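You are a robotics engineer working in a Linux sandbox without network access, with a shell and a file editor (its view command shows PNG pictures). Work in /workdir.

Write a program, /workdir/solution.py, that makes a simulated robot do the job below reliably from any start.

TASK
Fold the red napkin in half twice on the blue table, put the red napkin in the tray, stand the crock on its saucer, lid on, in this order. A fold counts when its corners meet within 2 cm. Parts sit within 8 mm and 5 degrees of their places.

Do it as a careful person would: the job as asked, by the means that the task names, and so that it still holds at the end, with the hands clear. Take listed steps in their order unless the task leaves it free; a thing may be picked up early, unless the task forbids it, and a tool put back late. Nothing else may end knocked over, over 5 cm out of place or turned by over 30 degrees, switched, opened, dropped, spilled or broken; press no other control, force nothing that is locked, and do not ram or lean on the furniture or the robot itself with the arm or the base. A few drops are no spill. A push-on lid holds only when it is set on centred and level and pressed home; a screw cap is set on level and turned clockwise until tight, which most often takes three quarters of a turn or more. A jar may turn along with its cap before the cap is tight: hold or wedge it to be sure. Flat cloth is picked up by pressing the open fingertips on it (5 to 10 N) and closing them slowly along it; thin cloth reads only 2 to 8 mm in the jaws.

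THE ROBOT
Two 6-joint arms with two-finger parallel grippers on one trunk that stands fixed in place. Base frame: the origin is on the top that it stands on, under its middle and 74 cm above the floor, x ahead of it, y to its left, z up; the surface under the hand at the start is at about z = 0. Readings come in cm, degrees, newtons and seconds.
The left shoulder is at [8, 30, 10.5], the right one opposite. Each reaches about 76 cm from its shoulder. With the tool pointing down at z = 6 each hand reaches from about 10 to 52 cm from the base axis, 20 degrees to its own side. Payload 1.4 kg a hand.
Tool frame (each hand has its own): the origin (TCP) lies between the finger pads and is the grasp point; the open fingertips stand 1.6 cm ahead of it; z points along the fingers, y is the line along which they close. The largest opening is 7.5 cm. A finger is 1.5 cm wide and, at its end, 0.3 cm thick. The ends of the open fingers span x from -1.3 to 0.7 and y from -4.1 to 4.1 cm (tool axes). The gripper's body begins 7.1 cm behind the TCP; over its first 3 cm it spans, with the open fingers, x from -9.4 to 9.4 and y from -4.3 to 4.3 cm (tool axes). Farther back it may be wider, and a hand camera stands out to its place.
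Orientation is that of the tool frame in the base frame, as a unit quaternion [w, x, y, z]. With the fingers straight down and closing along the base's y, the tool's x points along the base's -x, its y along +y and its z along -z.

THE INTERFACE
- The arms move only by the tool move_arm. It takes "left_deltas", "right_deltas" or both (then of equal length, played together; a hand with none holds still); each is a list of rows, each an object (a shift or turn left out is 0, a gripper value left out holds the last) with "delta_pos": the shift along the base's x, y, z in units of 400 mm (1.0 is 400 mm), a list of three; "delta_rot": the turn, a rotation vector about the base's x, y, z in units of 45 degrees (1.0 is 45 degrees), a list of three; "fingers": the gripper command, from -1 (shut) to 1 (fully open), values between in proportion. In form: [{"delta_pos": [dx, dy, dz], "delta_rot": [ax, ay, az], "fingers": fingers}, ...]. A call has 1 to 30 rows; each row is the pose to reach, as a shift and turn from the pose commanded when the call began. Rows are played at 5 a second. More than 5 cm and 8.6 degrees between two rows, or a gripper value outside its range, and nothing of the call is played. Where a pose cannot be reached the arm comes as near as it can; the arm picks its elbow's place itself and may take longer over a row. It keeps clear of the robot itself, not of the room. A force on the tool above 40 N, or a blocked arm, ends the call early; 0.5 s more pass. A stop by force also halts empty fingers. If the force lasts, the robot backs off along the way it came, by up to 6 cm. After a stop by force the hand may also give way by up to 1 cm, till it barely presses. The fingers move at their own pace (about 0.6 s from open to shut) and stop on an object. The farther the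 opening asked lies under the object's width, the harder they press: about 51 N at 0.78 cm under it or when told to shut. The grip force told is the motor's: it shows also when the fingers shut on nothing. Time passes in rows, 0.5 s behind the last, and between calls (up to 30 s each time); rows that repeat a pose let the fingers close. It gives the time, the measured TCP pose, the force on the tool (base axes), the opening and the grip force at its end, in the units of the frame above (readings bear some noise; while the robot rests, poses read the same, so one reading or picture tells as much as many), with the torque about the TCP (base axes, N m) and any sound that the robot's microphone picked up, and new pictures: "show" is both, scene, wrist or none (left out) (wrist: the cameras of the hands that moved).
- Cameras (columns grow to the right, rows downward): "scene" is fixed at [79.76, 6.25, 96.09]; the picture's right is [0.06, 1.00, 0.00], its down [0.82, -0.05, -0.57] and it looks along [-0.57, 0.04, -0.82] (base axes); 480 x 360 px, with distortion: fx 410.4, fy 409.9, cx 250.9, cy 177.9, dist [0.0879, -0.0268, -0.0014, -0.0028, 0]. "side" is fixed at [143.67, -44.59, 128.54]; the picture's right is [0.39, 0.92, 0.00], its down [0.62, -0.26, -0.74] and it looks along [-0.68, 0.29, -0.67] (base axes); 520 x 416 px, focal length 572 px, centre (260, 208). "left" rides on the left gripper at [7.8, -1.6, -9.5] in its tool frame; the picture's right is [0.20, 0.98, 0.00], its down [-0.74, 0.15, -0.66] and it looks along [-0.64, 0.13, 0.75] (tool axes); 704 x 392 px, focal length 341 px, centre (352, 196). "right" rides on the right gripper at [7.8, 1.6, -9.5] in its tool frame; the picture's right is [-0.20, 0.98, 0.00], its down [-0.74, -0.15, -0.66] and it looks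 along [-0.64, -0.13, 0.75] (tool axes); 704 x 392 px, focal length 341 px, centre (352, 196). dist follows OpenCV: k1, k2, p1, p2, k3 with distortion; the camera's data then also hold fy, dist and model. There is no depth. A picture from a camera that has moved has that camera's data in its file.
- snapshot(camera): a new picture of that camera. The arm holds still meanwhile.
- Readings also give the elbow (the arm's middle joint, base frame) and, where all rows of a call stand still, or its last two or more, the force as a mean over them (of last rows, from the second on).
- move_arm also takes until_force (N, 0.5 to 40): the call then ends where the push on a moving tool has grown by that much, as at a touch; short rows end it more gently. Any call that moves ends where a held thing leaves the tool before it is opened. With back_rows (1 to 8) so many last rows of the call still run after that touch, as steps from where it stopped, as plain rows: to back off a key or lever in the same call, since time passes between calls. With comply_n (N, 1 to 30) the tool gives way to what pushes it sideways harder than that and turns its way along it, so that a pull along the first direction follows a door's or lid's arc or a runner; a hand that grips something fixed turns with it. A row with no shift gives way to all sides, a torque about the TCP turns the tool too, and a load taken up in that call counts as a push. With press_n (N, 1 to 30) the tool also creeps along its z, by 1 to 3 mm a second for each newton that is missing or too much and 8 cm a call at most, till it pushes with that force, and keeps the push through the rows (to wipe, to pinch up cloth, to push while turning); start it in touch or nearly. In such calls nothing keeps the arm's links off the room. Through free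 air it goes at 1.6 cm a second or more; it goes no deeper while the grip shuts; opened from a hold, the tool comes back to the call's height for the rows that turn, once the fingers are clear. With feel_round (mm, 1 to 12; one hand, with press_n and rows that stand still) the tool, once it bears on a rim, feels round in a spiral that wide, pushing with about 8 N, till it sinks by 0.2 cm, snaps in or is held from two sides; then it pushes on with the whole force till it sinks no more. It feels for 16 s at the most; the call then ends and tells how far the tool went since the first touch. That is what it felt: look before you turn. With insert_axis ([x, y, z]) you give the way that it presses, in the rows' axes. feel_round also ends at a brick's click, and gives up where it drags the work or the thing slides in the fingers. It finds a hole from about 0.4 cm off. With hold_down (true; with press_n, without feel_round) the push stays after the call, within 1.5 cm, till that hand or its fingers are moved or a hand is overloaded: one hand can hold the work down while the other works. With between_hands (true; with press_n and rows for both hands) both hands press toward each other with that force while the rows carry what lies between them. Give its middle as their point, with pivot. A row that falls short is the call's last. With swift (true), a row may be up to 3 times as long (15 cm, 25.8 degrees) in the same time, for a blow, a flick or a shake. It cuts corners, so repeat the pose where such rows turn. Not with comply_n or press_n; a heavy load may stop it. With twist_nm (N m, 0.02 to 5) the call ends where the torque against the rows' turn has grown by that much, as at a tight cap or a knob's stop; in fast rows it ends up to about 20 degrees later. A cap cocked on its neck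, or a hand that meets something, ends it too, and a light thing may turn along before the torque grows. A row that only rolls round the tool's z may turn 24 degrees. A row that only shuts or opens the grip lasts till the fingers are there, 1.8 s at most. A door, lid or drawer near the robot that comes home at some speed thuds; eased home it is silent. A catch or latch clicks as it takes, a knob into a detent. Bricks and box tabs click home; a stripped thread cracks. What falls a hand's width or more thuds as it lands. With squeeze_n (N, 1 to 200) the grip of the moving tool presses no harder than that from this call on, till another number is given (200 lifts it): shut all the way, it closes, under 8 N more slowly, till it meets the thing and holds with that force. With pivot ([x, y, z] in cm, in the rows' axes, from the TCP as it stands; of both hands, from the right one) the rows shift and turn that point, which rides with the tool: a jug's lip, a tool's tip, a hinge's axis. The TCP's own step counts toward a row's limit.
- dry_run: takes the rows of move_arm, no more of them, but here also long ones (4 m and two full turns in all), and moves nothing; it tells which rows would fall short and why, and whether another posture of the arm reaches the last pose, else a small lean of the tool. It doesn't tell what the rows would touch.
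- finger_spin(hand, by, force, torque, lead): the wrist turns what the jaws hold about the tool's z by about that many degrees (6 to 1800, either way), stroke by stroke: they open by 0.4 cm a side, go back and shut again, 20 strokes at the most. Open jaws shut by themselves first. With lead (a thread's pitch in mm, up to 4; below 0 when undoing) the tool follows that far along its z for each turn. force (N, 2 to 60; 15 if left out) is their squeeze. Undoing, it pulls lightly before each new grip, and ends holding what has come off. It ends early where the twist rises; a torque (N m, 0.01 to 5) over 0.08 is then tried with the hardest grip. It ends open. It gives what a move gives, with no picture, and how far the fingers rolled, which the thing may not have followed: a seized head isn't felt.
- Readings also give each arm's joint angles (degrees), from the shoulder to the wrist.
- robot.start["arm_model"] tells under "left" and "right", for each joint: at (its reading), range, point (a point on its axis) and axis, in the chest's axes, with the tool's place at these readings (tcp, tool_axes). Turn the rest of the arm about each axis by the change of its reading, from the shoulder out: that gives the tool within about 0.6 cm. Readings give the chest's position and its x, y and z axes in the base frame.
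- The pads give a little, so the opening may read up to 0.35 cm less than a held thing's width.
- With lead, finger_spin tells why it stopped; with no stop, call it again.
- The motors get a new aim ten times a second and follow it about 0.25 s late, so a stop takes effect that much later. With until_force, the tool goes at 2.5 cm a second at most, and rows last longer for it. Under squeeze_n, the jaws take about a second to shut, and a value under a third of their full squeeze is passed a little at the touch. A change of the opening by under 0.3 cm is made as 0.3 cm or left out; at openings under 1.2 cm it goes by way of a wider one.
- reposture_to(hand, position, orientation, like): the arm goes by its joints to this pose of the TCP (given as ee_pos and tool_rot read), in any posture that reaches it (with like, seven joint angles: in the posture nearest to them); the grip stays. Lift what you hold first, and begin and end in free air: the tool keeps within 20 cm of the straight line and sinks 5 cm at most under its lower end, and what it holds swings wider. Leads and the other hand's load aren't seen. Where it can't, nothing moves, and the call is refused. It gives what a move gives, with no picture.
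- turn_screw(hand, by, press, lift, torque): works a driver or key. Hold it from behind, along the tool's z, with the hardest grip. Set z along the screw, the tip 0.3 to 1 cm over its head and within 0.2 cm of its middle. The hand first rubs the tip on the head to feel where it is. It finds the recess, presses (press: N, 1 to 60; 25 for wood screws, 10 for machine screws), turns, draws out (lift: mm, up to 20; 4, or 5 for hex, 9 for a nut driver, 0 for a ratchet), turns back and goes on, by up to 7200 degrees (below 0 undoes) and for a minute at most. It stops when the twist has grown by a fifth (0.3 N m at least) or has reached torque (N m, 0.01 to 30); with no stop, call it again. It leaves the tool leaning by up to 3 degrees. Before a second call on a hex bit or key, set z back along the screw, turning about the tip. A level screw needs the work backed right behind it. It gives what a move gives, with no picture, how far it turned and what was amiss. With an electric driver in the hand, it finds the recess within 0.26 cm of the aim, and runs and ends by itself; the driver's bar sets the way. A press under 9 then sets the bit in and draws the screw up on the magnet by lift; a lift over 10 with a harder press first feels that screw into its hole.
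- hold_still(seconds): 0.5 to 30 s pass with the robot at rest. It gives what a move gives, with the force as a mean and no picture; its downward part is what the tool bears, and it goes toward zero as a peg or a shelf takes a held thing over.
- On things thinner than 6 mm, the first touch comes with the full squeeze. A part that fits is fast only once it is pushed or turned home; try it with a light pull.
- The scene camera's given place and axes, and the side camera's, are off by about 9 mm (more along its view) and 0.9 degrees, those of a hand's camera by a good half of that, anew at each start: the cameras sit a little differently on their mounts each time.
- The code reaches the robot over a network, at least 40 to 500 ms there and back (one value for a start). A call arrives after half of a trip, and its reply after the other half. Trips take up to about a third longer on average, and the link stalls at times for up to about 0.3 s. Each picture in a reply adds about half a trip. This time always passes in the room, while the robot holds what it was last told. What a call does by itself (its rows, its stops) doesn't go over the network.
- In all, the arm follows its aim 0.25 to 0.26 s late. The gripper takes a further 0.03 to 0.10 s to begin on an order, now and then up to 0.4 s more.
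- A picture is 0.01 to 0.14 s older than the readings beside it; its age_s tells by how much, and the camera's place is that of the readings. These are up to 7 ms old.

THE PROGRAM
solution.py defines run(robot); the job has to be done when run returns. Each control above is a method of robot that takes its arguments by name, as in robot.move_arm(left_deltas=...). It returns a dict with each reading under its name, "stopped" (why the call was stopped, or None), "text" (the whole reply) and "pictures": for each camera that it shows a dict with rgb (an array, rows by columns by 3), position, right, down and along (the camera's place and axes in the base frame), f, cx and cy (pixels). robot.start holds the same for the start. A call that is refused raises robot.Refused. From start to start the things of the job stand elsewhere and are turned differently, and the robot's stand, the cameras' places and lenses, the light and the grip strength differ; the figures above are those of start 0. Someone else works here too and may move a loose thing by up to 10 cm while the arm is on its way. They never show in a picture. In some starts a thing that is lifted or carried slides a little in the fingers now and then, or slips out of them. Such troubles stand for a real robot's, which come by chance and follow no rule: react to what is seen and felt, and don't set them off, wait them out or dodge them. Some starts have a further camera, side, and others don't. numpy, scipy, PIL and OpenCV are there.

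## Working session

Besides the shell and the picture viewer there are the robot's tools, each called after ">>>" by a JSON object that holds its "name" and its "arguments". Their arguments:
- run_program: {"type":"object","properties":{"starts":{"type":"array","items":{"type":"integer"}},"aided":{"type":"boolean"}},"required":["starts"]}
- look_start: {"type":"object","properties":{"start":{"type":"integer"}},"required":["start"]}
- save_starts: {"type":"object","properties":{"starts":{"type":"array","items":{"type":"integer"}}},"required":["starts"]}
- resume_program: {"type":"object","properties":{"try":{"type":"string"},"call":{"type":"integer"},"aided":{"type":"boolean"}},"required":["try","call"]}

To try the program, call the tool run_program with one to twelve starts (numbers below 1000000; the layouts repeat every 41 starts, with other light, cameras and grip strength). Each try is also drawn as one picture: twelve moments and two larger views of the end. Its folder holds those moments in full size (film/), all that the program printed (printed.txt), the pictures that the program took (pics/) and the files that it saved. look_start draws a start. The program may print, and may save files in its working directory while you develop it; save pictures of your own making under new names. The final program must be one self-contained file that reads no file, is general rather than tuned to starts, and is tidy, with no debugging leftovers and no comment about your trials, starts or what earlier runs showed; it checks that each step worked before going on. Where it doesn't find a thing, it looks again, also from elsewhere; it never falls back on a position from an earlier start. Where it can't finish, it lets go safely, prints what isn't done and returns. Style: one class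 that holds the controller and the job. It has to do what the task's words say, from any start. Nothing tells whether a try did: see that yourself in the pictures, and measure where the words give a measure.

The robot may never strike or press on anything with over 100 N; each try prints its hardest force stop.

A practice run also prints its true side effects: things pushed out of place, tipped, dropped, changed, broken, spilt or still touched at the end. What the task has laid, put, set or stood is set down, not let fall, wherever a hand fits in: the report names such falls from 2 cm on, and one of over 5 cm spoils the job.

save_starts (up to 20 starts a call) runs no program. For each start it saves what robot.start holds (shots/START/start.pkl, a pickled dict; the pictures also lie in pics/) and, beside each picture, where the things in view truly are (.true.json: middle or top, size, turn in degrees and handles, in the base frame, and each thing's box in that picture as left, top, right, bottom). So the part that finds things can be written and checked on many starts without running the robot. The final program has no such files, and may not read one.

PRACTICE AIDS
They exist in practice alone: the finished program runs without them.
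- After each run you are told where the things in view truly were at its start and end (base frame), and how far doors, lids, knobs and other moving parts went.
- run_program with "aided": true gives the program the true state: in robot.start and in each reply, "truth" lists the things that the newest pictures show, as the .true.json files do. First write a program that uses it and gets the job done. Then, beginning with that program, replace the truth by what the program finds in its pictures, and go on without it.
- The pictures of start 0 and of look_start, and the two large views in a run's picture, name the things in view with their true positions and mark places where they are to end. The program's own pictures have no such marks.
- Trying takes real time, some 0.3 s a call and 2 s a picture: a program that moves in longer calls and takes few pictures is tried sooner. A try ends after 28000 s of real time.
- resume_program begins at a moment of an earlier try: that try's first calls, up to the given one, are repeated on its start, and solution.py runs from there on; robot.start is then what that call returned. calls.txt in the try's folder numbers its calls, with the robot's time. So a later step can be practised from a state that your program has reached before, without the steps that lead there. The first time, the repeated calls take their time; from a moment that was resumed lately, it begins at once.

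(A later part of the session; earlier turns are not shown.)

```bash
cd /workdir; cat dev/p6_fold.py dev/p7_crock.py dev/p8_job.py dev/main.py
```

```text
    # ------------------------------------------------------------ folding

    SLANT, ROUTE, PATH, HEIGHT, WIPE, BIAS = 30, "drag", 0, 1.0, 0, 0.0

    def drawn(self, before, ends):
        """Where two corners have got to since a picture of the scene; None if they are not seen."""
        after = self.look("scene")
        found = [drift(before, after, p) for p in ends]
        fit, shift = max(found, key=lambda f: f[0])
        return None if fit < 0.8 else ends + [s if f > 0.8 and np.linalg.norm(s - shift) < 1.5 else shift for f, s in found]

    def carry_over(self, hands, before, ends, way, insets, slant):
        """Carry the pinched side along a way to the other, whose corners were at these ends in an earlier picture."""
        def goals(now):
            along = unit(now[0] - now[1])
            ahead = unit(way - (way @ along) * along)
            return {h: now.mean(0) + ((start[h] - middle) @ along) * along - inset[h] * ahead for h in hands}

        def poses(hand, goal, stops):
            """The tool's x turns over with the cloth, but is kept from standing steeply."""
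            half, level = np.linalg.norm(goal - start[hand]) / 2, np.sign(first[hand] @ axis) * abs(first[hand][:2] @ way) ** 3 * axis
            return [(vec(*(start[hand] + s * (goal - start[hand])), max(z * half, self.HEIGHT)),
                     aligned(turn(axis, slope) @ first[hand] + math.sin(math.radians(slope)) * level, turn(axis, s * slant) @ -UP))
                    for s, z, slope in stops]
        now = self.drawn(before, ends)
        if now is None:
            raise Unfinished("the napkin has left its place")
        start, axis = {h: self.tip(h)[:2] for h in hands}, np.cross(UP, vec(*way, 0))
        middle = np.mean(list(start.values()), axis=0)
        first = {h: unit(self.pose(h)[1][:, 0] * (1, 1, 0)) for h in hands}
        inset = {h: np.clip(SIDE - (now.mean(0) - start[h]) @ way, *insets) + self.BIAS for h in hands}
        arc = (((0.2, 0.53, 60), (0.45, 0.9, 90), (0.7, 0.73, 110), (0.9, 0.37, 150), (1, 0, 180)),
               ((0.2, 0.45, 60), (0.5, 0.9, 90), (0.75, 0.52, 120), (0.9, 0.25, 155), (1, 0, 180)))[self.PATH]
        self.carry({h: poses(h, goal, arc[:2]) for h, goal in goals(now).items()}, step=2.2)
        later = self.drawn(before, ends)
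        ways = {h: poses(h, goal, arc[2:]) for h, goal in goals(now if later is None else later).items()}
        self.carry(ways, step=2.2)
        turns = {h: self.true(h, self.aimed(h))[1] for h in hands}
        self.settle({h: (ways[h][-1][0] - 1.6 * R[:, 2], R) for h, R in turns.items()}, tries=2)
        self.release(hands, turns)

    def release(self, hands, turns):
        if self.WIPE:
            self.hold({h: 3.0 for h in hands})
            self.nudge({h: self.WIPE * unit(R[:, 1] * (1, 1, 0)) * np.sign(R[:, 1] @ (self.tip(h) - self.places["napkin"]))
                        for h, R in turns.items()}, step=1.0)
        self.let_go(hands, 3.0)

    def folded(self, middle, ahead, length, height):
        """The outline and the corners of the folded napkin."""
        shape = self.map_napkin(HANDS, ring(middle, 0.4 * length + 4, height), sharp=6.0)
        return shape, corners(shape, ahead)

    def check(self, shape, box, length):
        if np.abs(sides(box) - (SIDE / 2, length, SIDE / 2, length)).max() > 1.3 or ragged(shape.rim, box) > 1.0:
            raise Unfinished("the napkin's corners do not meet")

    def fold_once(self, box, grips):
        """Carry the near corners of the flat napkin over to the far ones; its corners then."""
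        way = unit(box[0] + box[3] - box[1] - box[2])
        middle = box.mean(0) + SIDE / 4 * way
        self.rest(*HANDS)
        before = self.look("scene")
        self.take_side(grips)
        self.carry_over(HANDS, before, box[list(FAR)], way, (1.4, 3.6), self.SLANT)
        self.smooth(self.folded(middle, way, SIDE, 0.6)[1], FAR)
        shape, box = self.folded(middle, way, SIDE, 0.6)
        self.check(shape, box, SIDE)
        return box

    def end_grip(self, box):
        """Hand, grip and opening for the middle of one end of the doubled napkin, and the corners of both ends."""
        ends = sorted((box[[0, 1]], box[[3, 2]]), key=lambda e: np.linalg.norm(e.mean(0) - self.places["tray"][:2]))
        for opening, beside in ((6.0, 1.5), (5.0, 0.6), (4.5, -0.3), (4.0, -1.2)):
            for hand, (start, end) in ((h, e) for e in (ends, ends[::-1]) for h in (self.near, self.far)):
                way, rested = unit(end.mean(0) - start.mean(0)), REST[OTHER[hand]]
                grip = self.edge_grip(hand, start.mean(0) + (opening / 4 - beside) * way, way, opening,
                                      2 if beside > 0 else 0, other=rested, askew=10)
                if grip and self.stance(hand, end.mean(0) - 4 * way, way, 3.0, rested, askew=10) is not None:
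                    return hand, grip, opening, start, end
        raise Unfinished("the doubled napkin is out of reach")

    def fold_again(self, box):
        """Carry one end of the doubled napkin over to the other; the corners then, the open one first."""
        hand, grip, opening, start, end = self.end_grip(box)
        way = unit(end.mean(0) - start.mean(0))
        self.rest(*HANDS)
        before = self.look("scene")
        self.pinch({hand: grip}, opening, within=0.15)
        if self.width(hand) <= 0.11:
            raise Unfinished("the doubled napkin could not be pinched")
        self.carry_over([hand], before, end, way, (2.5, 5.5), self.SLANT)
        middle, opened = end.mean(0) - SIDE / 4 * way, lambda box: np.linalg.norm(box - end[0], axis=1).argmin()
        box = self.folded(middle, way, SIDE / 2, 1.0)[1]
        self.smooth(box, [opened(box)])
        shape, box = self.folded(middle, way, SIDE / 2, 1.0)
        self.check(shape, box, SIDE / 2)
        return np.roll(box, -opened(box), 0)

    def slanted(self, hand, end, way, lean):
        """The tool's turn with which to draw the held cloth along a way, its fingers leaning back by so much."""
        radial, roll = heading(end[:2] - BASE[hand]), heading(self.pose(hand)[1][:, 1]) - 90
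        roll = wrap(roll - heading(self.tip(hand)[:2] - BASE[hand]))
        yaws = [wrap(heading(way) + side - radial) for side in (-90, 90)]
        return tool(radial + min(yaws, key=lambda y: abs(y - roll) + 1000 * (abs(y) > 108)), lean, heading(-way))

    def to_tray(self, box):
        """Take the folded napkin by its closed corner and lay it in the middle of the tray."""
        along = diagonal(box, 2)
        for hand in sorted(HANDS, key=lambda h: max(np.linalg.norm(p[:2] - BASE[h]) for p in (box[2], self.places["tray"]))):
            grip = self.edge_grip(hand, box[2], along, 6.0, 4, other=REST[OTHER[hand]], askew=20)
            if grip:
                break
        else:
            raise Unfinished("the folded napkin is out of reach")
        self.rest(OTHER[hand])
        self.locate("tray", hand)
        tray = self.places["tray"]
        middle = vec(*tray[:2], self.level(tray))
        spot = self.pinch({hand: grip}, 6.0)[hand] * (1, 1, 0)
        if self.width(hand) <= 0.11:
            raise Unfinished("the folded napkin could not be pinched")
        wish = unit(BASE[hand] - tray[:2]) if self.ROUTE == "hang" else unit(middle - spot)[:2] - 0.5 * along
        way = max((turn(UP, tray[2] + 45 + 90 * k)[:, 0] for k in range(4)), key=lambda w: w[:2] @ wish)
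        end, R = middle + 7.0 * way, self.pose(hand)[1]
        upright, slanted = (self.slanted(hand, end, way, lean) for lean in (0, 25))
        if self.ROUTE == "hang":
            hang = 19
            top = end - (hang + 1) * way
            self.carry({hand: [(spot + vec(*along, 0) * 4 + 14 * UP, R), (spot + vec(*along, 0) * 4 + (hang + 9) * UP, R)]}, step=3.0)
            self.carry({hand: [(top + (hang + 9) * UP, upright), (top + (hang + 1) * UP, upright)]}, step=3.0, rest=3)
            self.carry({hand: [(end + s * (top - end) + (1.8 + (hang - 1.8) * s ** 1.15) * UP, slanted) for s in (0.75, 0.5, 0.25, 0)]}, step=2.2)
        else:
            via = end - min(16, 0.5 * np.linalg.norm(end - spot)) * way
            self.carry({hand: [(spot - 3 * vec(*along, 0) + 7.5 * UP, R), (via + 7 * UP, slanted),
                               (end - 6 * way + 5 * UP, slanted), (end + 1.8 * UP, slanted)]}, step=2.2)
        self.let_go([hand], 3.0)
        shape, box = self.folded(middle, turn(UP, tray[2])[:, 0], SIDE / 2, 1.6)
        if distance_to("tray", tray, shape.rim).max() > -0.6:
            raise Unfinished("the napkin did not get into the tray")
        self.check(shape, box, SIDE / 2)
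        return box, way

    # ------------------------------------------------------------ the crockery

    def locate(self, name, hand):
        """Measure from close by where a rigid thing stands, looking for it if it has left its place; the picture that shows it."""
        used, views = [], []
        for _ in range(6):
            place = self.places[name]
            used.append(self.lookout(hand, outline(name, place)[::4], 0.0, used))
            views += self.visit({hand: used[-1]}, 0.0)
            found = measure(views[-1:], name, place)
            if found is not None and np.linalg.norm(found[:2] - place[:2]) < 1.5:
                self.places[name] = found
                return views[-1]
            if found is None:
                views.append(self.look("scene"))
                found = self.spotted(views, name)
            if found is not None:
                self.places[name] = found
            elif len(used) == 3:
                self.search(name)
        raise Unfinished(f"the {name} is not to be seen")

    def grasp(self, name, hand, side, lean, yaw, place):
        """The tool's pose on the crock's rim or the lid's knob, when its foot is at a place."""
        aside, height, depth = GRASPS[name][:3]
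        R = tool(heading(place[:2] - BASE[hand]) + yaw, lean)
        # The fingers widen to one side, and the crock's round wall centres itself on them.
        wider = abs(aside) / 5 * (0.82 - lean / 40) * unit(R[:, 0] * (1, 1, 0))
        return place + height * UP + side * aside * R[:, 1] - depth * R[:, 2] + wider, R

    def way_over(self, name, hand, start, goal):
        """A way round the arm's base from above one place to above another, just high enough to pass the other things."""
        polar = [(np.linalg.norm(p[:2] - BASE[hand]), heading(p[:2] - BASE[hand])) for p in (start, goal)]
        count = 2 + int(np.linalg.norm(goal[:2] - start[:2]) / 2.5)
        way = np.array([vec(*BASE[hand], 0) + r * turn(UP, a)[:, 0] for r, a in np.linspace(*polar, count)])
        for other in STUFF:
            if other != name:
                top = self.places[other][2] + SIZES[other][1] if other in SIZES else TRAY[1]
                passing = distance_to(other, self.places[other], way[:, :2]) < SIZES[name][0] + 3.5
                way[:, 2] = np.maximum(way[:, 2], top * passing)
        return way + 1.8 * UP

    def plan_move(self, name, goal):
        """Hand, side of the rim, lean and first and last yaw with which a thing gets to a goal upright; or None."""
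        start = self.places[name]
        others = [[*self.places[n][:2], self.places[n][2] + z, r] for n, z, r in (("crock", 2, 6.5), ("lid", 0, 4.5))
                  if np.linalg.norm(self.places[n][:2] - start[:2]) > 3]

        def fits(yaw, place):
            balls = self.exactly(hand, *self.grasp(name, hand, side, lean, yaw, place), margin=2.5)
            return balls is not None and gap(balls, rested) > APART and (not others or gap(balls[6:-1], np.array(others)) > 0.3)
        for hand in sorted(HANDS, key=lambda h: max(np.linalg.norm(p[:2] - BASE[h]) for p in (start, goal))):
            rested, way = body(OTHER[hand], REST[OTHER[hand]]), self.way_over(name, hand, start, goal)
            for lean in (0, 5, 10, 15, 20, 25, 30, 35, 40, 45, -10, -20):
                options = []
                for side in (1, -1):
                    first, last = ([yaw for yaw in range(-100, 101, 20) if all(fits(yaw, p + z * UP) for z in (-1, 4))]
                                   for p in (start, goal))
                    options += [(abs(a - b) + abs(a) + abs(b), side, a, b) for a in first for b in last]
                for _, side, a, b in sorted(options)[:40]:
                    if all(map(fits, np.linspace(a, b, len(way)), way)):
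                        return hand, side, lean, a, b
        return None

    def move(self, name, goal, base=None):
        """Take the crock or the lid and set its foot down at a goal, perhaps on a base; False if it was missed or lost."""
        plan = self.plan_move(name, goal)
        if plan is None:
            raise Unfinished(f"the {name} cannot be reached")
        hand, side, lean, first, last = plan
        opening, thinnest = GRASPS[name][3:]
        pose = lambda place, yaw=first: self.grasp(name, hand, side, lean, yaw, place)
        held = lambda: self.holds(hand) and self.width(hand) > thinnest
        start, placed = self.places[name], False
        self.swing({OTHER[hand]: REST[OTHER[hand]], hand: self.command(hand, *self.within_reach(hand, *pose(start + 9 * UP)))},
                   {hand: opening})
        self.glide({hand: [pose(start + 4.2 * UP)]}, step=2.5)
        self.settle({hand: pose(start + 4.2 * UP)}, tries=2)
        seen = measure([self.look(hand)], name, start)
        if not self.watch(self.look("scene")) and (seen is None or np.linalg.norm(seen - start) < 1.5):
            start = start if seen is None else seen
            self.settle({hand: pose(start + 4.2 * UP)})
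            if self.nudge({hand: -4.2 * UP}, step=1.0):
                self.settle({hand: pose(start)}, tries=2)
                self.hold({hand: 0}, 2)
        if held():
            way = self.way_over(name, hand, start, goal)
            self.glide({hand: [pose(way[0])]}, step=1.5)
            self.settle({hand: pose(way[0])}, within=0.4, tries=2)
            sag = (self.true(hand, self.aimed(hand))[0][2] - self.pose(hand)[0][2]) * UP
            poses = [pose(p + sag, yaw) for p, yaw in zip(way, np.linspace(first, last, len(way)))]
            if held() and self.glide({hand: poses[1:]}, step=2.2) and held():
                if base and self.watch(self.look("scene"), [base]):
                    goal = vec(*self.places[base][:2], goal[2])
                    self.glide({hand: [pose(vec(*goal[:2], way[-1][2]) + sag, last)]}, step=2.2)
                self.set_down(name, hand, lambda place: pose(place, last), goal, way[-1][2])
                self.places[name], placed = np.array(goal), True
        self.hold({hand: opening})
        self.nudge({hand: 4 * UP})
        p, R = self.pose(hand)
        self.glide({hand: [self.within_reach(hand, p + 5 * UP, R)]})
        return placed

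    def set_down(self, name, hand, pose, goal, height):
        """From above the goal: see how the thing sits in the fingers, centre it and lower it till it stands."""
        over = goal + 1.6 * UP
        self.nudge({hand: (over[2] - height) * UP}, step=1.0)
        self.settle({hand: pose(over)})
        seen = measure([self.look(hand)], name, over + self.pose(hand)[0] - pose(over)[0])
        if seen is not None and (1.2 if name == "crock" else 0) < np.linalg.norm(seen - over) < 2.5:
            self.settle({hand: (self.pose(hand)[0] + (over - seen) * (1, 1, 0), pose(over)[1])}, within=0.1)
        self.nudge({hand: -2.5 * UP}, step=0.4, rest=1)

    def nearer_hand(self, name):
        return min(HANDS, key=lambda h: np.linalg.norm(self.places[name][:2] - BASE[h]))

    def stack(self, name, base, rise):
        """Set one thing centred on another, its foot so much higher."""
        for _ in range(6):
            if np.linalg.norm((self.places[name] - self.places[base])[:2]) > 5:
                self.locate(base, self.nearer_hand(base))
                self.locate(name, self.nearer_hand(name))
            placed = self.move(name, self.places[base] + rise * UP, base)
            view = self.locate(name, self.nearer_hand(name))
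            under = measure([view], base, self.places[base]) if base == "saucer" else None
            if under is not None and np.linalg.norm(under - self.places[base]) < 2:
                self.places[base] = under
            if placed and np.linalg.norm((self.places[name] - self.places[base])[:2]) < 0.5:
                return
        raise Unfinished(f"the {name} is not centred on the {base}")

    def make_way(self, name):
        """Stand the crock or the lid clear of where the napkin is to be laid out."""
        xy, room = self.room([n for n in STUFF if n != name])
        beside = np.abs((xy - self.middle[:2]) @ self.axes[:2, :2]).max(2) - SIDE / 2
        room = np.minimum(np.minimum(room, beside - 3), np.linalg.norm(xy - self.places["napkin"][:2], axis=2) - 11)
        cost = np.linalg.norm(xy - self.places[name][:2], axis=2) + 20 * np.maximum(SIZES[name][0] + 3 - room, 0)
        free = xy.reshape(-1, 2)[np.argsort(cost.ravel())[:3000:10]]
        for _ in range(4):
            self.locate(name, self.nearer_hand(name))
            goal = next((vec(*p, 0) for p in free if self.plan_move(name, vec(*p, 0))), None)
            if goal is None or self.move(name, goal):
                return

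    # ------------------------------------------------------------ the job

    def prepare(self):
        self.survey()
        self.make_room()

    def make_room(self):
        for name in self.plan_zone():
            self.make_way(name)
        self.disturbed = False

    def napkin(self, attempts=7):
        """Fold the napkin twice and put it in the tray; from the beginning again if a check fails."""
        for left in reversed(range(attempts)):
            try:
                return self.to_tray(self.fold_again(self.fold_once(*self.spread())))
            except Unfinished:
                self.put_down()
                if not left:
                    raise
                self.search("napkin")

    def do(self):
        steps = [("finding the things", self.prepare),
                 ("folding the napkin and putting it in the tray", self.napkin),
                 ("standing the crock on its saucer", lambda: self.stack("crock", "saucer", WELL)),
                 ("putting the lid on", lambda: self.stack("lid", "crock", SEAT))]
        try:
            while steps:
                steps[0][1]()
                steps.pop(0)
        except Unfinished as trouble:
            print(f"Stopped: {trouble}. Not done: {'; '.join(name for name, _ in steps)}.")
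            self.put_down()
        self.swing(REST)


def run(robot):
    Job(robot).do()
```

```bash
cd /workdir; cat dev/p2_vision.py; cat dev/dev_tail.py dev/x11.py dev/xh.py dev/build.sh
```

```text
# ---------------------------------------------------------------- cameras and colours

CAMERA_AT = {"left": vec(7.83, -1.6, -9.5), "right": vec(7.83, 1.6, -9.5)}
CAMERA_AXES = {"left": np.array([[0.203, 0.979, 0], [-0.739, 0.153, -0.656], [-0.642, 0.133, 0.755]]),
               "right": np.array([[-0.203, 0.979, 0], [-0.739, -0.153, -0.656], [-0.642, -0.133, 0.755]])}
HAND_LENS = {"f": 340.7, "fy": 340.7, "cx": 352.0, "cy": 196.0, "dist": None}
FINGER = np.array([[0.6, 0, 1.7], [0.6, 0.4, 1.7], [-0.7, 0, 1.7], [0.6, 2.9, -5.9], [0.6, 0, -7.1],
                   [0.6, 2.9, -7.1], [-7, 0, -7.1], [-7, 2.9, -7.1]])


def project(view, points):
    """Pixels and depths of points."""
    d = (np.asarray(points, float) - view["at"]) @ view["axes"].T
    depth = d[..., 2]
    x, y = d[..., 0] / np.maximum(depth, 0.5), d[..., 1] / np.maximum(depth, 0.5)
    if view["dist"] is not None:
        k1, k2, p1, p2, k3 = view["dist"]
        r2 = np.minimum(x * x + y * y, 1.5)
        k = 1 + r2 * (k1 + r2 * (k2 + r2 * k3))
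        x, y = x * k + 2 * p1 * x * y + p2 * (r2 + 2 * x * x), y * k + p1 * (r2 + 2 * y * y) + 2 * p2 * x * y
    return np.stack([view["cx"] + view["f"] * x, view["cy"] + view["fy"] * y], -1), depth


def sample(image, uv, fill=0):
    uv = np.clip(np.asarray(uv, np.float32) - 0.5, -9, 9999)
    if uv.ndim == 2:
        return sample(image, uv[None] + 0.5, fill)[0]
    return cv2.remap(image, uv[..., 0], uv[..., 1], cv2.INTER_LINEAR, borderValue=(fill,) * 4)


def plane(origin, step, shape, z):
    """Points of a level grid; rows run along x and columns along y."""
    i, j = np.indices(shape)
    return np.dstack([origin[0] + i * step, origin[1] + j * step, np.full(shape, float(z))])


def unhidden(at, axes, width, margin):
    """Pixels of a hand camera (placed in the tool frame) that the fingers leave free."""
    free = np.ones((392, 704), np.uint8)
    for side in (-1, 1):
        uv = project(dict(HAND_LENS, at=at, axes=axes), (FINGER + [0, width / 2, 0]) * [1, side, 1])[0]
        cv2.fillConvexPoly(free, cv2.convexHull(uv.astype(np.int32)), 0)
    free[335:, 150:570] = 0
    return cv2.erode(free, np.ones((2 * margin + 1,) * 2, np.uint8))


def tints(rgb):
    """Log red/green, log blue/green and log brightness, each relative to the blue table."""
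    im = cv2.GaussianBlur(rgb.astype(np.float32), (0, 0), 0.6) + 4
    log = np.log(im)
    t = np.dstack([log[..., 0] - log[..., 1], log[..., 2] - log[..., 1], log[..., 1]])
    coarse = t[::3, ::3]
    blue = (coarse[..., 1] - coarse[..., 0] > 0.08) & (coarse[..., 2] > 4.0)
    table = np.median(coarse[blue], axis=0) if blue.sum() > 200 else vec(-0.16, 0.07, 4.66)
    return t - table.astype(np.float32)


def step_up(x, lo, hi):
    return np.clip((x - lo) / (hi - lo), 0, 1)


def materials(t):
    """How much each pixel looks like each material."""
    a, b, light = t[..., 0], t[..., 1], t[..., 2]
    redness, warmth = a + 1.3 * b, a - b
    lit = step_up(light, -1.5, -1.1)
    return {"table": step_up(-warmth, -0.22, -0.12) * step_up(light, -0.9, -0.6),
            "clay": step_up(a, 0.45, 0.58) * step_up(-b, 0.28, 0.38) * step_up(-redness, -0.45, -0.3) * lit,
            "rust": step_up(a, 0.32, 0.45) * step_up(-b, 0.15, 0.25) * step_up(-redness, -0.5, -0.35) * lit,
            "wood": step_up(-b, 0.3, 0.4) * step_up(a, 0.24, 0.3) * step_up(-a, -0.6, -0.5) * step_up(light, -0.8, -0.5),
            "cream": step_up(-b, 0.08, 0.15) * step_up(b, -0.42, -0.35) * step_up(-a, -0.36, -0.3) * step_up(light, -0.1, 0.15),
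            "glaze": step_up(-b, 0.15, 0.22) * step_up(b, -0.48, -0.4) * step_up(-a, -0.42, -0.35) * lit,
            "red": step_up(redness, 0.25, 0.45) * step_up(a, 0.45, 0.6) * step_up(light + a, -1.1, -0.7)}


# ---------------------------------------------------------------- the tray and the crockery

SIZES = {"saucer": (7.0, 1.6), "lid": (5.4, 4.0), "crock": (5.3, 6.5)}  # radius and height
RIMS = {"saucer": (7.0, 1.5), "lid": (5.4, 1.2), "crock": (4.75, 6.5)}  # the same of the edge that is measured
# Of a grasp: how far aside and how high it lies, its depth past the TCP, the opening before and the least after it.
GRASPS = {"crock": (5.0, 5.3, 0.3, 3.2, 0.1), "lid": (0.0, 3.4, 0.7, 5.0, 0.8)}
WELL, SEAT = 0.5, 5.7  # height of the crock's foot on the saucer, and of the lid's foot over the crock's
TRAY = (12.5, 2.0)  # mean half side and height of its rim
STUFF = {"saucer": "cream", "lid": "clay", "crock": "glaze", "tray": "wood"}  # what lies inside that edge
MAP_ORIGIN, MAP_STEP, MAP_SHAPE = (-12.0, -100.0), 0.5, (200, 400)


def ring(middle, radius, z=0.0):
    a = np.linspace(0, 2 * np.pi, 48, endpoint=False)
    return np.c_[middle[0] + radius * np.cos(a), middle[1] + radius * np.sin(a), np.full(48, z)]


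def outline(name, place):
    """Points round a thing's rim; place is its foot's x, y and z or, of the tray, x, y, turn and excess length."""
    if name in RIMS:
        return ring(place, RIMS[name][0], place[2] + RIMS[name][1])
    s = np.linspace(-0.85, 0.85, 16)
    one = np.ones(16)
    rim = np.vstack([np.c_[one, s], np.c_[-s, one], np.c_[-one, -s], np.c_[s, -one]])
    rim = rim * (TRAY[0] + vec(1, -1) * place[3])
    return np.c_[rim, np.full(64, TRAY[1])] @ turn(UP, place[2]).T + vec(place[0], place[1], 0)


def overhead(view, kinds, z):
    """Material maps of a picture, drawn on the level at height z; zero where it shows nothing."""
    points = plane(MAP_ORIGIN, MAP_STEP, MAP_SHAPE, z)
    uv, depth = project(view, points)
    steep = (view["at"][2] - z) / np.linalg.norm(points - view["at"], axis=2)
    seen = sample(view["free"].astype(np.float32), uv) * (depth > 3) * (steep > 0.35)
    return [(sample(view["is"][k], uv) * seen).astype(np.float32) for k in kinds]


def band(image, inner, outer):
    r = np.hypot(*(np.indices((41, 41)) - 20.0)) * MAP_STEP
    kernel = ((r >= inner) & (r <= outer)).astype(np.float32)
    return cv2.filter2D(image, -1, kernel / kernel.sum(), borderType=cv2.BORDER_CONSTANT)


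def likeness(view, name):
    """Map of how well the picture shows the thing at each place, from 0 to 1."""
    if name == "crock":
        glaze, rust, table = overhead(view, ("glaze", "rust", "table"), 6.3)
        fit = np.clip(band(glaze - table - rust, 0, 4), 0, 1) * np.minimum(1, 3 * band(rust, 4.4, 6.2))
        return np.clip(fit, 0, 1) * np.clip(2.5 * band(table, 6.5, 8.5), 0, 1)
    if name == "napkin":
        red, table = overhead(view, ("red", "table"), 2)
        return np.clip(4 * band(red, 0, 6), 0, 1) * np.clip(1 - band(table, 0, 4), 0, 1)
    stuff, table = overhead(view, (STUFF[name], "table"), 1.5)
    if name == "tray":
        return np.clip(band(stuff - 2 * table, 0, 10), 0, 1)
    r = RIMS[name][0]
    return np.clip(band(stuff - table, 0, r - 0.5), 0, 1) * np.clip(1.3 * band(table - stuff, r + 0.8, r + 2.5), 0, 1)


def spot(views, name, taken=()):
    """Where the pictures best agree on a thing, or None."""
    maps = [likeness(v, name) for v in views]
    xy = plane(MAP_ORIGIN, MAP_STEP, MAP_SHAPE, 0)[..., :2]
    total = cv2.GaussianBlur(sum(cv2.dilate(m, np.ones((7, 7))) ** 2 for m in maps), (0, 0), 3)
    for place, radius in taken:
        total[np.linalg.norm(xy - place[:2], axis=2) < radius] = 0
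    peak = xy[np.unravel_index(total.argmax(), total.shape)]
    weight = sum(m ** 3 for m in maps) * (np.linalg.norm(xy - peak, axis=2) < (8 if name == "tray" else 4))
    if total.max() < 0.15 or weight.sum() <= 0:
        return None
    place = (xy * weight[..., None]).sum((0, 1)) / weight.sum()
    return tray_turn(views, place) if name == "tray" else vec(*place, 0)


def tray_turn(views, near):
    """The tray's middle and turn, from a rough middle."""
    evidence = sum(w - t for w, t in (overhead(v, ("wood", "table"), 1.5) for v in views))
    i, j = np.round((near - MAP_ORIGIN) / MAP_STEP).astype(int)
    patch = np.tanh(np.pad(evidence, 50)[i:i + 101, j:j + 101])
    grid = (np.indices((69, 69)) - 34.0).transpose(1, 2, 0) * MAP_STEP
    best = (-np.inf,)
    for angle in range(-45, 45, 3):
        inside = np.abs(grid @ turn(UP, angle)[:2, :2]).max(2) < TRAY[0]
        fit = cv2.matchTemplate(patch, inside.astype(np.float32), cv2.TM_CCORR)
        shift = np.array(np.unravel_index(fit.argmax(), fit.shape)) - 16
        best = max(best, (fit.max(), *(MAP_ORIGIN + (np.array([i, j]) + shift) * MAP_STEP), angle))
    return vec(*best[1:], 0)


def rim_edges(view, name, place, reach):
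    """Rim points that the picture shows: their indices, pixels and normals."""
    rim = outline(name, place)
    uv, depth = project(view, rim)
    along = project(view, rim + 0.01 * (np.roll(rim, -1, 0) - np.roll(rim, 1, 0)))[0] - uv
    if name == "tray":
        along = project(view, rim + 0.01 * np.repeat(rim[1::16] - rim[::16], 16, axis=0))[0] - uv
    normal = np.c_[-along[:, 1], along[:, 0]] / (np.linalg.norm(along, axis=1)[:, None] + 1e-9)
    offsets = np.arange(-reach - 4, reach + 4.1, 0.5)
    line = uv[:, None] + normal[:, None] * offsets[:, None]
    warm, free = sample(view["warm"], line), sample(view["free"], line)
    stuff, table = sample(view["is"][STUFF[name]], line), sample(view["is"]["table"], line)
    inner = np.maximum(stuff[:, 2:-14], stuff[:, 5:-11])
    outer = np.maximum(table[:, 16:], warm[:, 16:] < -2)
    if name == "lid":
        outer = np.maximum(outer, sample(view["is"]["glaze"], line)[:, 16:])
    if name == "crock":
        warm, rust = -60 * sample(view["tints"][..., 0], line), sample(view["is"]["rust"], line)
        outer = np.maximum(rust[:, 10:-6], rust[:, 12:-4])
    drop = (warm[:, 6:-10] - warm[:, 10:-6]) * (inner > 0.4) * (outer > 0.4) * free[:, 16:] * free[:, :-16]
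    rows = np.arange(len(rim))
    k = np.clip(drop.argmax(1), 1, drop.shape[1] - 2)
    a, m, b = drop[rows, k - 1], drop[rows, k], drop[rows, k + 1]
    found = uv + normal * (offsets[8 + k] + 0.5 * np.clip(0.5 * (a - b) / (a - 2 * m + b - 1e-6), -0.5, 0.5))[:, None]
    # On the near side the wall under the rim would be taken for it.
    outward = rim - vec(place[0], place[1], rim[0, 2])
    sight = view["at"] - rim
    facing = (outward * sight).sum(1) / np.linalg.norm(outward, axis=1) / sight[:, 2]
    limit = 0.3 if name == "tray" else 1.5
    good = (m > 7) & (depth > 4) & (facing < limit) & (sight[:, 2] > 0.4 * np.linalg.norm(sight, axis=1))
    return rows[good], found[good], normal[good]


def measure(views, name, place):
    """A thing's place fitted to its rim in the pictures, from a rough one; None if it is not there."""
    place = np.array(place, float)
    free = 3 if name == "tray" else 2

    def misfit(x):
        rim = outline(name, np.r_[x, place[free:]])
        return np.concatenate([((project(v, rim[k])[0] - uv) * normal).sum(1) for v, k, uv, normal in seen])
    for reach in (22, 10, 5):
        seen = [(v, *rim_edges(v, name, place, reach)) for v in views]
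        if sum(len(s[1]) for s in seen) < 12:
            return None
        fit = optimize.least_squares(misfit, place[:free], loss="cauchy", f_scale=reach / 4)
        place[:free] = fit.x
    snug = np.concatenate([s[1] for s in seen])[np.abs(fit.fun) < 2.5]
    return place if len(set(snug)) >= 14 else None


def fingertips(view):
    """Pixels of the two open fingertips in a hand picture, where they stand out."""
    grey = cv2.GaussianBlur(view["rgb"].max(2), (0, 0), 0.8).astype(np.float32)
    camera = dict(HAND_LENS, at=CAMERA_AT[view["name"]], axes=CAMERA_AXES[view["name"]])
    found = {}
    for side in (-1, 1):
        u, v = project(camera, tip_point(side, view["width"]))[0].astype(int)
        patch = grey[v - 42:v + 75, u - 55:u + 55]
        dark = np.percentile(patch[-25:], 15)
        level = min(dark + 28, (dark + np.percentile(patch[:40], 30)) / 2)
        count, labels = cv2.connectedComponents((patch < level).astype(np.uint8))
        if not labels[-1].any() or level < dark + 14:
            continue
        rows, cols = np.nonzero(labels == np.bincount(labels[-1][labels[-1] > 0]).argmax())
        top = rows.min()
        if top > 2 and (rows == top + 6).sum() < 18 and 10 < (rows == top + 25).sum() < 42:
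            found[side] = vec(cols[rows < top + 3].mean() + u - 54.5, top + v - 42)
    return found


def tip_point(side, width):
    return vec(0.5, side * (width / 2 + 0.22), 1.63)


import pickle, time, traceback, os
np.set_printoptions(precision=2, suppress=True, linewidth=200)
NAMES = {"saucer": "saucer", "lid": "crock lid", "crock": "soup crock", "tray": "tray", "napkin": "red napkin"}


class Spy:
    """Passes calls on to the robot and notes what comes back."""
    def __init__(self, robot, job):
        self._r, self._j, self.start, self.Refused = robot, job, robot.start, robot.Refused

    def __getattr__(self, name):
        def call(**kw):
            r = getattr(self._r, name)(**kw)
            self._j.note(name, kw, r)
            return r
        return call


def brief(x):
    if isinstance(x, np.ndarray):
        return str(np.round(x, 1).tolist()) if x.size < 10 else "..."
    if isinstance(x, dict) and "rgb" in x:
        return "view"
    if isinstance(x, dict):
        return "{" + " ".join(f"{k[0]}:{brief(v)}" for k, v in x.items()) + "}"
    if isinstance(x, Shape):
        return f"shape{x.area:.0f}"
    if isinstance(x, (tuple, list)):
        return "(" + " ".join(brief(v) for v in x if not (isinstance(v, np.ndarray) and v.shape == (3, 3))) + ")"
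    if isinstance(x, float):
        return f"{x:.2f}"
    return "" if callable(x) else str(x)


class Dev(Job):
    def __init__(self, robot):
        self.truth, self.calls, self.shots, self.t0, self.depth = {}, 0, 0, time.time(), 0
        self.logf = open("log.txt", "w")
        self.trace = open("trace.pkl", "wb")
        super().__init__(Spy(robot, self))
        self.calls = -1
        self.note("start", {}, robot.start)

    def note(self, name, kw, r):
        self.calls += 1
        for t in r.get("truth") or []:
            old = self.truth.get(t["name"])
            if old and t["name"] in ("saucer", "crock lid", "soup crock", "tray") and np.linalg.norm(np.subtract(old["centre"], t["centre"])) > 0.25:
                self.log("   moved", t["name"], old["centre"], t["centre"], "tilt", t["tilt"])
            self.truth[t["name"]] = t
        if name not in ("snapshot", "start"):
            extra = [l[:220] for l in r["text"].split("\n") if not l.startswith(("left_", "right_", "time", "chest", "left joints", "right joints", "stops so far"))]
            if extra:
                self.log("   !", name, extra)
            if "left_ee_pos" in r:
                pickle.dump(("move", self.calls, {h: self.aimed(h) for h in HANDS}, {k: v for k, v in r.items() if k not in ("pictures", "text")}), self.trace)

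    def log(self, *a):
        print(f"[{self.calls} {self.state['time']:.0f}s]" + " " * self.depth, *a, file=self.logf, flush=True)

    def view(self, name, picture):
        v = super().view(name, picture)
        pickle.dump(("view", self.calls, name, {k: x for k, x in picture.items() if k != "rgb"}, {k: x for k, x in self.state.items() if k not in ("pictures", "text")},
                     {k: x.copy() for k, x in self.errors.items()}, {k: None if x is None else np.array(x) for k, x in self.places.items()}, dict(self.truth)), self.trace)
        self.trace.flush()
        v["call"] = self.calls
        return v

    def say(self, h, tag=""):
        p, R = self.pose(h)
        self.log(tag, h, p, "lag", self.reading(h)[0] - self.aim[h][0], "F", self.state.get(h + "_mean force", self.state[h + "_force"]), "w", self.width(h))

    def nap(self, tag=""):
        t = self.truth.get("red napkin")
        if t:
            C = np.array(t["own_corners"])
            d = lambda a, b: round(float(np.linalg.norm(C[a] - C[b])), 1)
            self.log("   nap", tag, t["own_corners"], t["lies_open"], t["top_z"], "sides", d(0, 1), d(2, 3), "|", d(1, 2), d(3, 0), "diag", d(0, 2), d(1, 3))
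            return C

    def report_places(self):
        self.log("errors", self.errors["left"], self.errors["right"])
        if self.truth:
            self.log("place err", *[f"{n} {self.places[n][:2] - self.truth[NAMES[n]]['centre'][:2]}" for n in STUFF], "yaw", self.places["tray"][2])

    def survey(self):
        super().survey()
        self.report_places()

    def plan_zone(self):
        r = super().plan_zone()
        self.log("zone", self.middle, heading(self.axes[:, 0]), self.near, r)
        pickle.dump(("zone", self.calls, dict(middle=self.middle, axes=self.axes, near=self.near, far=self.far, inside=self.inside)), self.trace)
        return r

    def map_napkin(self, hands, guess, matters=None, **kw):
        shape = super().map_napkin(hands, guess, matters, **kw)
        box = corners(shape, self.axes[:, 0])
        self.log(f"map area {shape.area:.0f}", "box", brief(box), "sides", sides(box), "blunt", blunt(shape, box), f"ragged {ragged(shape.rim, box):.2f}")
        self.nap()
        pickle.dump(("shape", self.calls, tuple(shape), self.truth.get("red napkin")), self.trace)
        return shape

    def pinch(self, grips, opening, *a, **kw):
        spots = super().pinch(grips, opening, *a, **kw)
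        for h in grips:
            R = grips[h][1]
            self.log("pinch", h, brief(grips[h][0]), "at", spots[h], "op", opening, "y", brief(R[:, 1]), "z", brief(R[:, 2]), "w", self.width(h), offs(self, h))
        return spots

    def let_go(self, hands, *a):
        self.log("let_go", {h: brief(self.tip(h)) for h in hands}); self.nap("held")
        return super().let_go(hands, *a)

    def locate(self, name, hand):
        view = super().locate(name, hand); p = self.places[name]
        t = self.truth.get(NAMES[name])
        self.log("locate", name, hand, p, *(["err", p[:2] - t["centre"][:2], "foot", t["foot_top_z"], "tilt", t["tilt"]] if t else []))
        return view

    def watch(self, *a):
        moved = super().watch(*a)
        if moved:
            self.log("WATCH", {n: self.places[n] for n in moved})
        return moved

    def set_down(self, name, hand, *a):
        self.look(hand)
        super().set_down(name, hand, *a)
        self.say(hand, "down")
        t = self.truth.get(NAMES[name])
        if t:
            self.log("down", t["centre"], t["foot_top_z"], t["tilt"])


def traced(name):
    inner = getattr(Dev, name)

    def call(self, *a, **kw):
        self.log(">", name, *map(brief, a))
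        self.depth += 1
        try:
            r = inner(self, *a, **kw)
        except Unfinished as e:
            self.log("X", name, e)
            raise
        finally:
            self.depth -= 1
        if r is not None:
            self.log("<", name, brief(r))
        return r
    setattr(Dev, name, call)


for _n in ("spread", "open_out", "draw_out", "lay_out", "take_side", "drawn", "smooth", "fold_once", "fold_again", "to_tray", "put_down", "stack", "move", "make_way"):
    traced(_n)


def offs(j, h):
    if "red napkin" not in j.truth:
        return ""
    d = np.linalg.norm(np.array(j.truth["red napkin"]["own_corners"]) - j.tip(h), axis=1)
    return f"corner {d.argmin()} at {d.min():.1f}"


def run(robot):
    job = Dev(robot)
    try:
        experiment(job)
    except Exception:
        job.log(traceback.format_exc())
        print("EXC")
    job.log("real", round(time.time() - job.t0))


def own(j):
    return np.array(j.truth["red napkin"]["own_corners"])


def meet(j):
    C = own(j)
    D = np.linalg.norm(C[:, None] - C[None], axis=2)
    return round(float(min(max(D[0, 1], D[2, 3]), max(D[1, 2], D[3, 0]))), 1), round(float(D.max()), 1)


def experiment(j):
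    k = int(os.getcwd().split("start")[-1]) // 41
    layout = int(os.getcwd().split("start")[-1]) % 41
    mapper, over, release, folded = j.map_napkin, j.carry_over, j.release, j.folded
    now = {}

    def check(shape, box, length):
        try:
            Job.check(j, shape, box, length)
            j.log("NEAT yes", meet(j))
        except Unfinished:
            j.log("NEAT no", meet(j))

    def spy_map(*a, **kw):
        if j.state["time"] > LIMIT + 130 * j.folding:
            raise TimeoutError()
        return mapper(*a, **kw)

    def report(tag):
        C, way = own(j), now["way"]
        B = np.array([[*way, 0], [-way[1], way[0], 0], UP])
        j.log("PAIRS", tag, *[f"{brief(B @ (C[a] - C[b]))} b{brief((B @ (C[b] - now['C'][b]))[:2])} z{C[b, 2]}" for a, b in now["pairs"]])

    def spy_over(hands, before, ends, way, insets, slant):
        C = own(j)
        order = np.argsort(C[:, :2] @ way)
        side = lambda ks: sorted(ks, key=lambda i: C[i, :2] @ (way[1], -way[0]))
        now.update(way=way, C=C, pairs=list(zip(side(order[:2]), side(order[2:]))))
        j.log("OVER", len(hands), "ends", brief(ends), "true", brief(C[side(order[2:]), :2]), {h: brief(j.tip(h)) for h in hands}, "w", [j.width(h) for h in hands])
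        over(hands, before, ends, way, insets, slant)

    def spy_release(hands, turns):
        for h in hands:
            j.look(h)
        j.log("RELEASE", {h: brief(j.tip(h)) for h in hands}, "lean", [round(math.degrees(math.acos(min(1, -j.pose(h)[1][2, 2])))) for h in hands])
        report("held")
        release(hands, turns)

    def spy_folded(*a):
        r = folded(*a)
        report("lies")
        return r
    j.check, j.map_napkin, j.carry_over, j.release, j.folded, j.folding = check, spy_map, spy_over, spy_release, spy_folded, False
    j.prepare()
    redo = k % 2
    while j.state["time"] < LIMIT:
        try:
            j.folding = False
            box, grips = j.spread()
            j.folding = True
            j.PATH, j.HEIGHT, j.WIPE = (k + k // 4) % 2, (0.9, 2.3)[k // 2 % 2], (0, 3)[k % 3 == 0 or k % 12 in (1, 10)]
            j.ROUTE = "hang" if layout in (17, 29, 32) or k // 2 % 2 else "drag"
            j.log("variant", j.PATH, j.HEIGHT, j.WIPE, j.ROUTE)
            k += 7
            box = j.fold_once(box, grips)
            j.log("FOLD1", meet(j))
            if meet(j)[0] > 7 or redo and j.state["time"] < 310:
                redo = False
                continue
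            j.HEIGHT += 0.4
            box = j.fold_again(box)
            j.log("FOLD2", meet(j))
            if meet(j)[1] > 9:
                continue
            box, way = j.to_tray(box)
            j.log("TRAY", meet(j), j.truth["red napkin"]["centre"], j.truth["tray"]["centre"])
            if j.state["time"] < LIMIT + 30:
                j.stack("crock", "saucer", WELL)
                j.stack("lid", "crock", SEAT)
                j.log("STACK", *[j.truth[NAMES[n]]["centre"] for n in RIMS])
            break
        except TimeoutError:
            break
        except Exception as e:
            j.log(repr(e) if isinstance(e, Unfinished) else traceback.format_exc()[-500:])
            j.put_down()
    j.put_down()


LIMIT = 470


def resume(j):
    import base64, zlib
    key = min(RESUME, key=lambda k: abs(k[0] - j.state["time"]) + abs(k[1] - j.state["left_ee_pos"][0]))
    d = RESUME[key]
    j.errors = {k: np.array(v) for k, v in d["errors"].items()}
    j.places = {k: None if v is None else np.array(v) for k, v in d["places"].items()}
    j.aim = {h: forward(h, np.array(q)) for h, q in d["aim"].items()}
    j.jaws = {h: 0.0 if j.width(h) < 1.2 else j.width(h) for h in HANDS}
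    for k, v in d["zone"].items():
        setattr(j, k, np.array(v) if isinstance(v, list) else v)
    if d["top"]:
        j.top = np.frombuffer(zlib.decompress(base64.b64decode(d["top"])), np.uint8).reshape(MAP_SHAPE).copy()
    j.log("resume", d["name"], d["k"])
    return d["k"]
#!/bin/bash
# build.sh [experiment file]: without an argument the final program
cd /workdir/dev
if [ -z "$1" ]; then cat p[0-9]*.py main.py > ../solution.py; else cat p[0-9]*.py dev_tail.py res.py xh.py "$1" > ../solution.py; fi
python3 -m py_compile ../solution.py && date
```

```bash
cd /workdir; cat tmp/maps.py tmp/top.py tmp/pic.py; for s in 624; do grep -v "^\[[0-9]* [0-9]*s\] *nap\|  ! " runs/017_start$s/log.txt | cut -c1-190 | sed -n '/FOLD1/,$p' | head -60; done
```

```text
import sys
exec(open('/workdir/tmp/rep.py').read())
# maps.py RUN SIZE MAXCOLS starts...
run=sys.argv[1]; S=int(sys.argv[2]); M=int(sys.argv[3]); rows=[]
for s in sys.argv[4:]:
    s,*rng=s.split(':'); T=trace(f'{run}_start{s}'); Z=[t[2] for t in T if t[0]=='zone']; ims=[]
    for t in T:
        if t[0]!='shape' or rng and not int(rng[0])<=t[1]<=int(rng[1]): continue
        sh=Shape(*t[2]); mid=Z[0]['middle'][:2] if Z else sh.cells.mean(0)
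        if np.linalg.norm(sh.cells.mean(0)-mid)>22: mid=sh.cells.mean(0)
        im=np.full((S,S,3),40,np.uint8); k=S/52; px=lambda p:np.round(S/2-(np.array(p)[...,:2]-mid)[...,::-1]*k).astype(np.int32)
        P=px(sh.cells).clip(0,S-1); im[P[:,1],P[:,0]]=(200,90,60); im=cv2.morphologyEx(im,cv2.MORPH_CLOSE,np.ones((2,2),np.uint8))
        if t[3]:
            for i,c in enumerate(t[3]['own_corners']): cv2.circle(im,tuple(px(c).tolist()),3,[(255,255,0),(0,255,0),(0,255,255),(255,255,255)][i],-1 if c[2]<0.35 else 1)
        cv2.putText(im,f"{s}:{t[1]}"+(f" {t[3]['lies_open']}" if t[3] else ''),(2,11),0,.38,(255,255,255)); im[0]=90; im[:,0]=90; ims.append(im)
    for i in range(0,len(ims),M): rows.append(ims[i:i+M])
n=max(len(r) for r in rows)
cv2.imwrite('/workdir/tmp/m.png',np.vstack([np.hstack(r+[np.zeros((S,S,3),np.uint8)]*(n-len(r))) for r in rows])[...,::-1])
import sys
exec(open('/workdir/tmp/rep.py').read())
# top.py PX COLS run:from:to ... : every hand picture in the range, rectified onto the table round the napkin
S=int(sys.argv[1]); ims=[]
for arg in sys.argv[3:]:
    run,a,b,*w=arg.split(':'); j,V=replay(run,range(int(a),int(b)+1)); W=float(w[0]) if w else 44
    for v in V:
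        if v['name'] not in HANDS: continue
        C=np.array(v['truth']['red napkin']['own_corners']); m=(C.max(0)+C.min(0))[:2]/2 if W>30 else np.array(v['truth']['red napkin']['centre'][:2])
        g=(S/2-np.indices((S,S)).transpose(1,2,0))*W/S+m
        uv,d=project(v,np.dstack([g,np.full((S,S),.3)]))
        im=cv2.remap(v['rgb'],uv[...,0].astype(np.float32),uv[...,1].astype(np.float32),cv2.INTER_CUBIC)
        for i,c in enumerate(C):
            p=v['at']+(c-v['at'])*(v['at'][2]-.3)/(v['at'][2]-c[2])
            cv2.circle(im,tuple(np.round(S/2-(p[:2]-m)[::-1]*S/W).astype(int).tolist()),3,[(255,255,0),(0,255,0),(0,255,255),(255,0,255)][i],-1)
        cv2.putText(im,f"{run[9:]}:{v['call']} z "+' '.join(f'{c[2]:.1f}' for c in C),(3,14),0,.45,(255,255,0)); ims.append(im)
montage(ims,int(sys.argv[2]))
import sys
exec(open('/workdir/tmp/rep.py').read())
# pic.py cols scale run:call,call ...
ims=[]
for arg in sys.argv[3:]:
    run,calls=arg.split(':'); calls=[int(c) for c in calls.split(',')]
    tr=[t for t in trace(run) if t[0]=='view']
    files={n:iter(sorted(glob.glob(f'/workdir/runs/{run}/pics/*_{n}.png'),key=lambda f:int(f.split('/')[-1].split('_')[0]))) for n in ('left','right','scene','side')}
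    for t in tr:
        f=next(files[t[2]])
        if t[1] in calls:
            im=cv2.imread(f)[...,::-1].copy(); cv2.putText(im,f'{run[9:]}:{t[1]} {t[2]}',(5,22),0,.7,(255,255,0),2); ims.append(im)
montage(ims,int(sys.argv[1]),float(sys.argv[2]))
[184 288s] FOLD1 (2.3, 30.4)
[184 288s] > spread
[193 301s]  map area 508 box [[54.3, 14.6], [37.6, 14.6], [38.6, -17.1], [54.6, -16.5]] sides [16.69 31.62 16.09 31.11] blunt [0.68 0.89 0.48 1.74] ragged 0.74
[193 301s]  > draw_out shape508
[200 314s]   pinch left [39.2, 13.7] at [39.89 13.1  -0.08] op 4.0 y [-0.7, 0.7, -0.0] z [0.0, -0.0, -1.0] w 0.2 corner 3 at 12.5
[208 330s]   map area 460 box [[45.4, 28.1], [26.4, 31.3], [26.9, -2.2], [42.2, -4.1]] sides [19.31 33.47 15.43 32.43] blunt [7.45 4.   0.18 1.15] ragged 5.44
[216 341s]   pinch right [40.5, -2.9] at [40.37 -2.46  0.19] op 4.0 y [-0.5, 0.9, 0.0] z [-0.0, 0.0, -1.0] w 0.16 corner 1 at 0.2
[216 341s]  > open_out
[216 341s]   > lay_out
[222 354s]   let_go {'left': '[24.4, 15.1, 2.1]'}
[228 360s]   map area 268 box [[27.8, 14.2], [22.1, 15.8], [11.9, -13.3], [28.2, -17.7]] sides [ 5.87 30.82 16.9  31.91] blunt [3.05 1.01 0.11 6.5 ] ragged 5.74
[234 370s]   pinch left [28.0, 5.9] at [27.8   5.96  0.27] op 4.0 y [1.0, 0.1, -0.0] z [-0.0, -0.1, -1.0] w 0.16 corner 2 at 1.4
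[234 370s]   > lay_out
[240 383s]   let_go {'left': '[24.4, 14.0, 2.0]'}
[246 388s]   map area 797 box [[46.5, 14.3], [19.6, 15.6], [19.6, -14.5], [45.0, -16.8]] sides [26.95 30.13 25.49 31.16] blunt [0.84 1.27 0.82 1.13] ragged 0.97
[246 388s]   let_go {'right': '[24.2, -13.9, 1.9]'}
[258 403s]  map area 798 box [[47.4, 18.5], [21.0, 19.4], [20.0, -15.6], [44.5, -16.5]] sides [26.43 35.   24.59 35.07] blunt [4.31 0.67 0.09 0.81] ragged 4.07
[264 414s]  pinch right [43.1, -15.5] at [ 43.09 -15.17  -0.06] op 4.0 y [-0.6, 0.8, 0.0] z [-0.0, 0.0, -1.0] w 0.16 corner 0 at 1.3
[270 423s]  pinch left [45.1, 13.7] at [44.74 13.41 -0.01] op 4.0 y [0.6, 0.8, -0.0] z [-0.0, -0.0, -1.0] w 0.12 corner 3 at 1.9
[270 423s]  > open_out
[270 423s]   > lay_out
[275 434s]   let_go {'left': '[24.3, 14.8, 2.0]'}
[281 440s]   map area 788 box [[47.0, 13.7], [21.1, 15.0], [21.1, -16.0], [46.6, -17.3]] sides [25.86 30.95 25.47 31.05] blunt [0.51 0.79 1.7  1.2 ] ragged 1.28
[281 440s]   let_go {'right': '[24.2, -14.8, 1.8]'}
[293 456s]  map area 793 box [[47.0, 14.0], [22.1, 15.4], [20.5, -16.4], [45.9, -17.3]] sides [24.96 31.85 25.38 31.24] blunt [0.68 0.21 0.3  1.02] ragged 0.48
[293 456s]  > take_side {r:([44.4, -16.0]) l:([45.8, 12.8])}
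[301 475s]   pinch right [44.4, -16.0] at [ 43.96 -15.18  -0.11] op 4.0 y [-0.6, 0.8, 0.0] z [-0.0, 0.0, -1.0] w 0.24 corner 1 at 0.4
[301 475s]   pinch left [45.8, 12.8] at [45.39 12.18 -0.02] op 4.0 y [0.7, 0.7, -0.0] z [-0.0, -0.0, -1.0] w 0.16 corner 2 at 0.1
[301 475s]  > lay_out
[306 487s]  let_go {'left': '[24.3, 14.5, 1.6]', 'right': '[24.0, -14.6, 1.4]'}
[309 495s] > put_down
[311 499s] real 1848
```

```bash
cd /workdir; rm -f tmp/m.png; python3 tmp/maps.py 017 130 12 535 776 624:184:400 801:184:400 979:150:400 708
```

```text
(no output)
```

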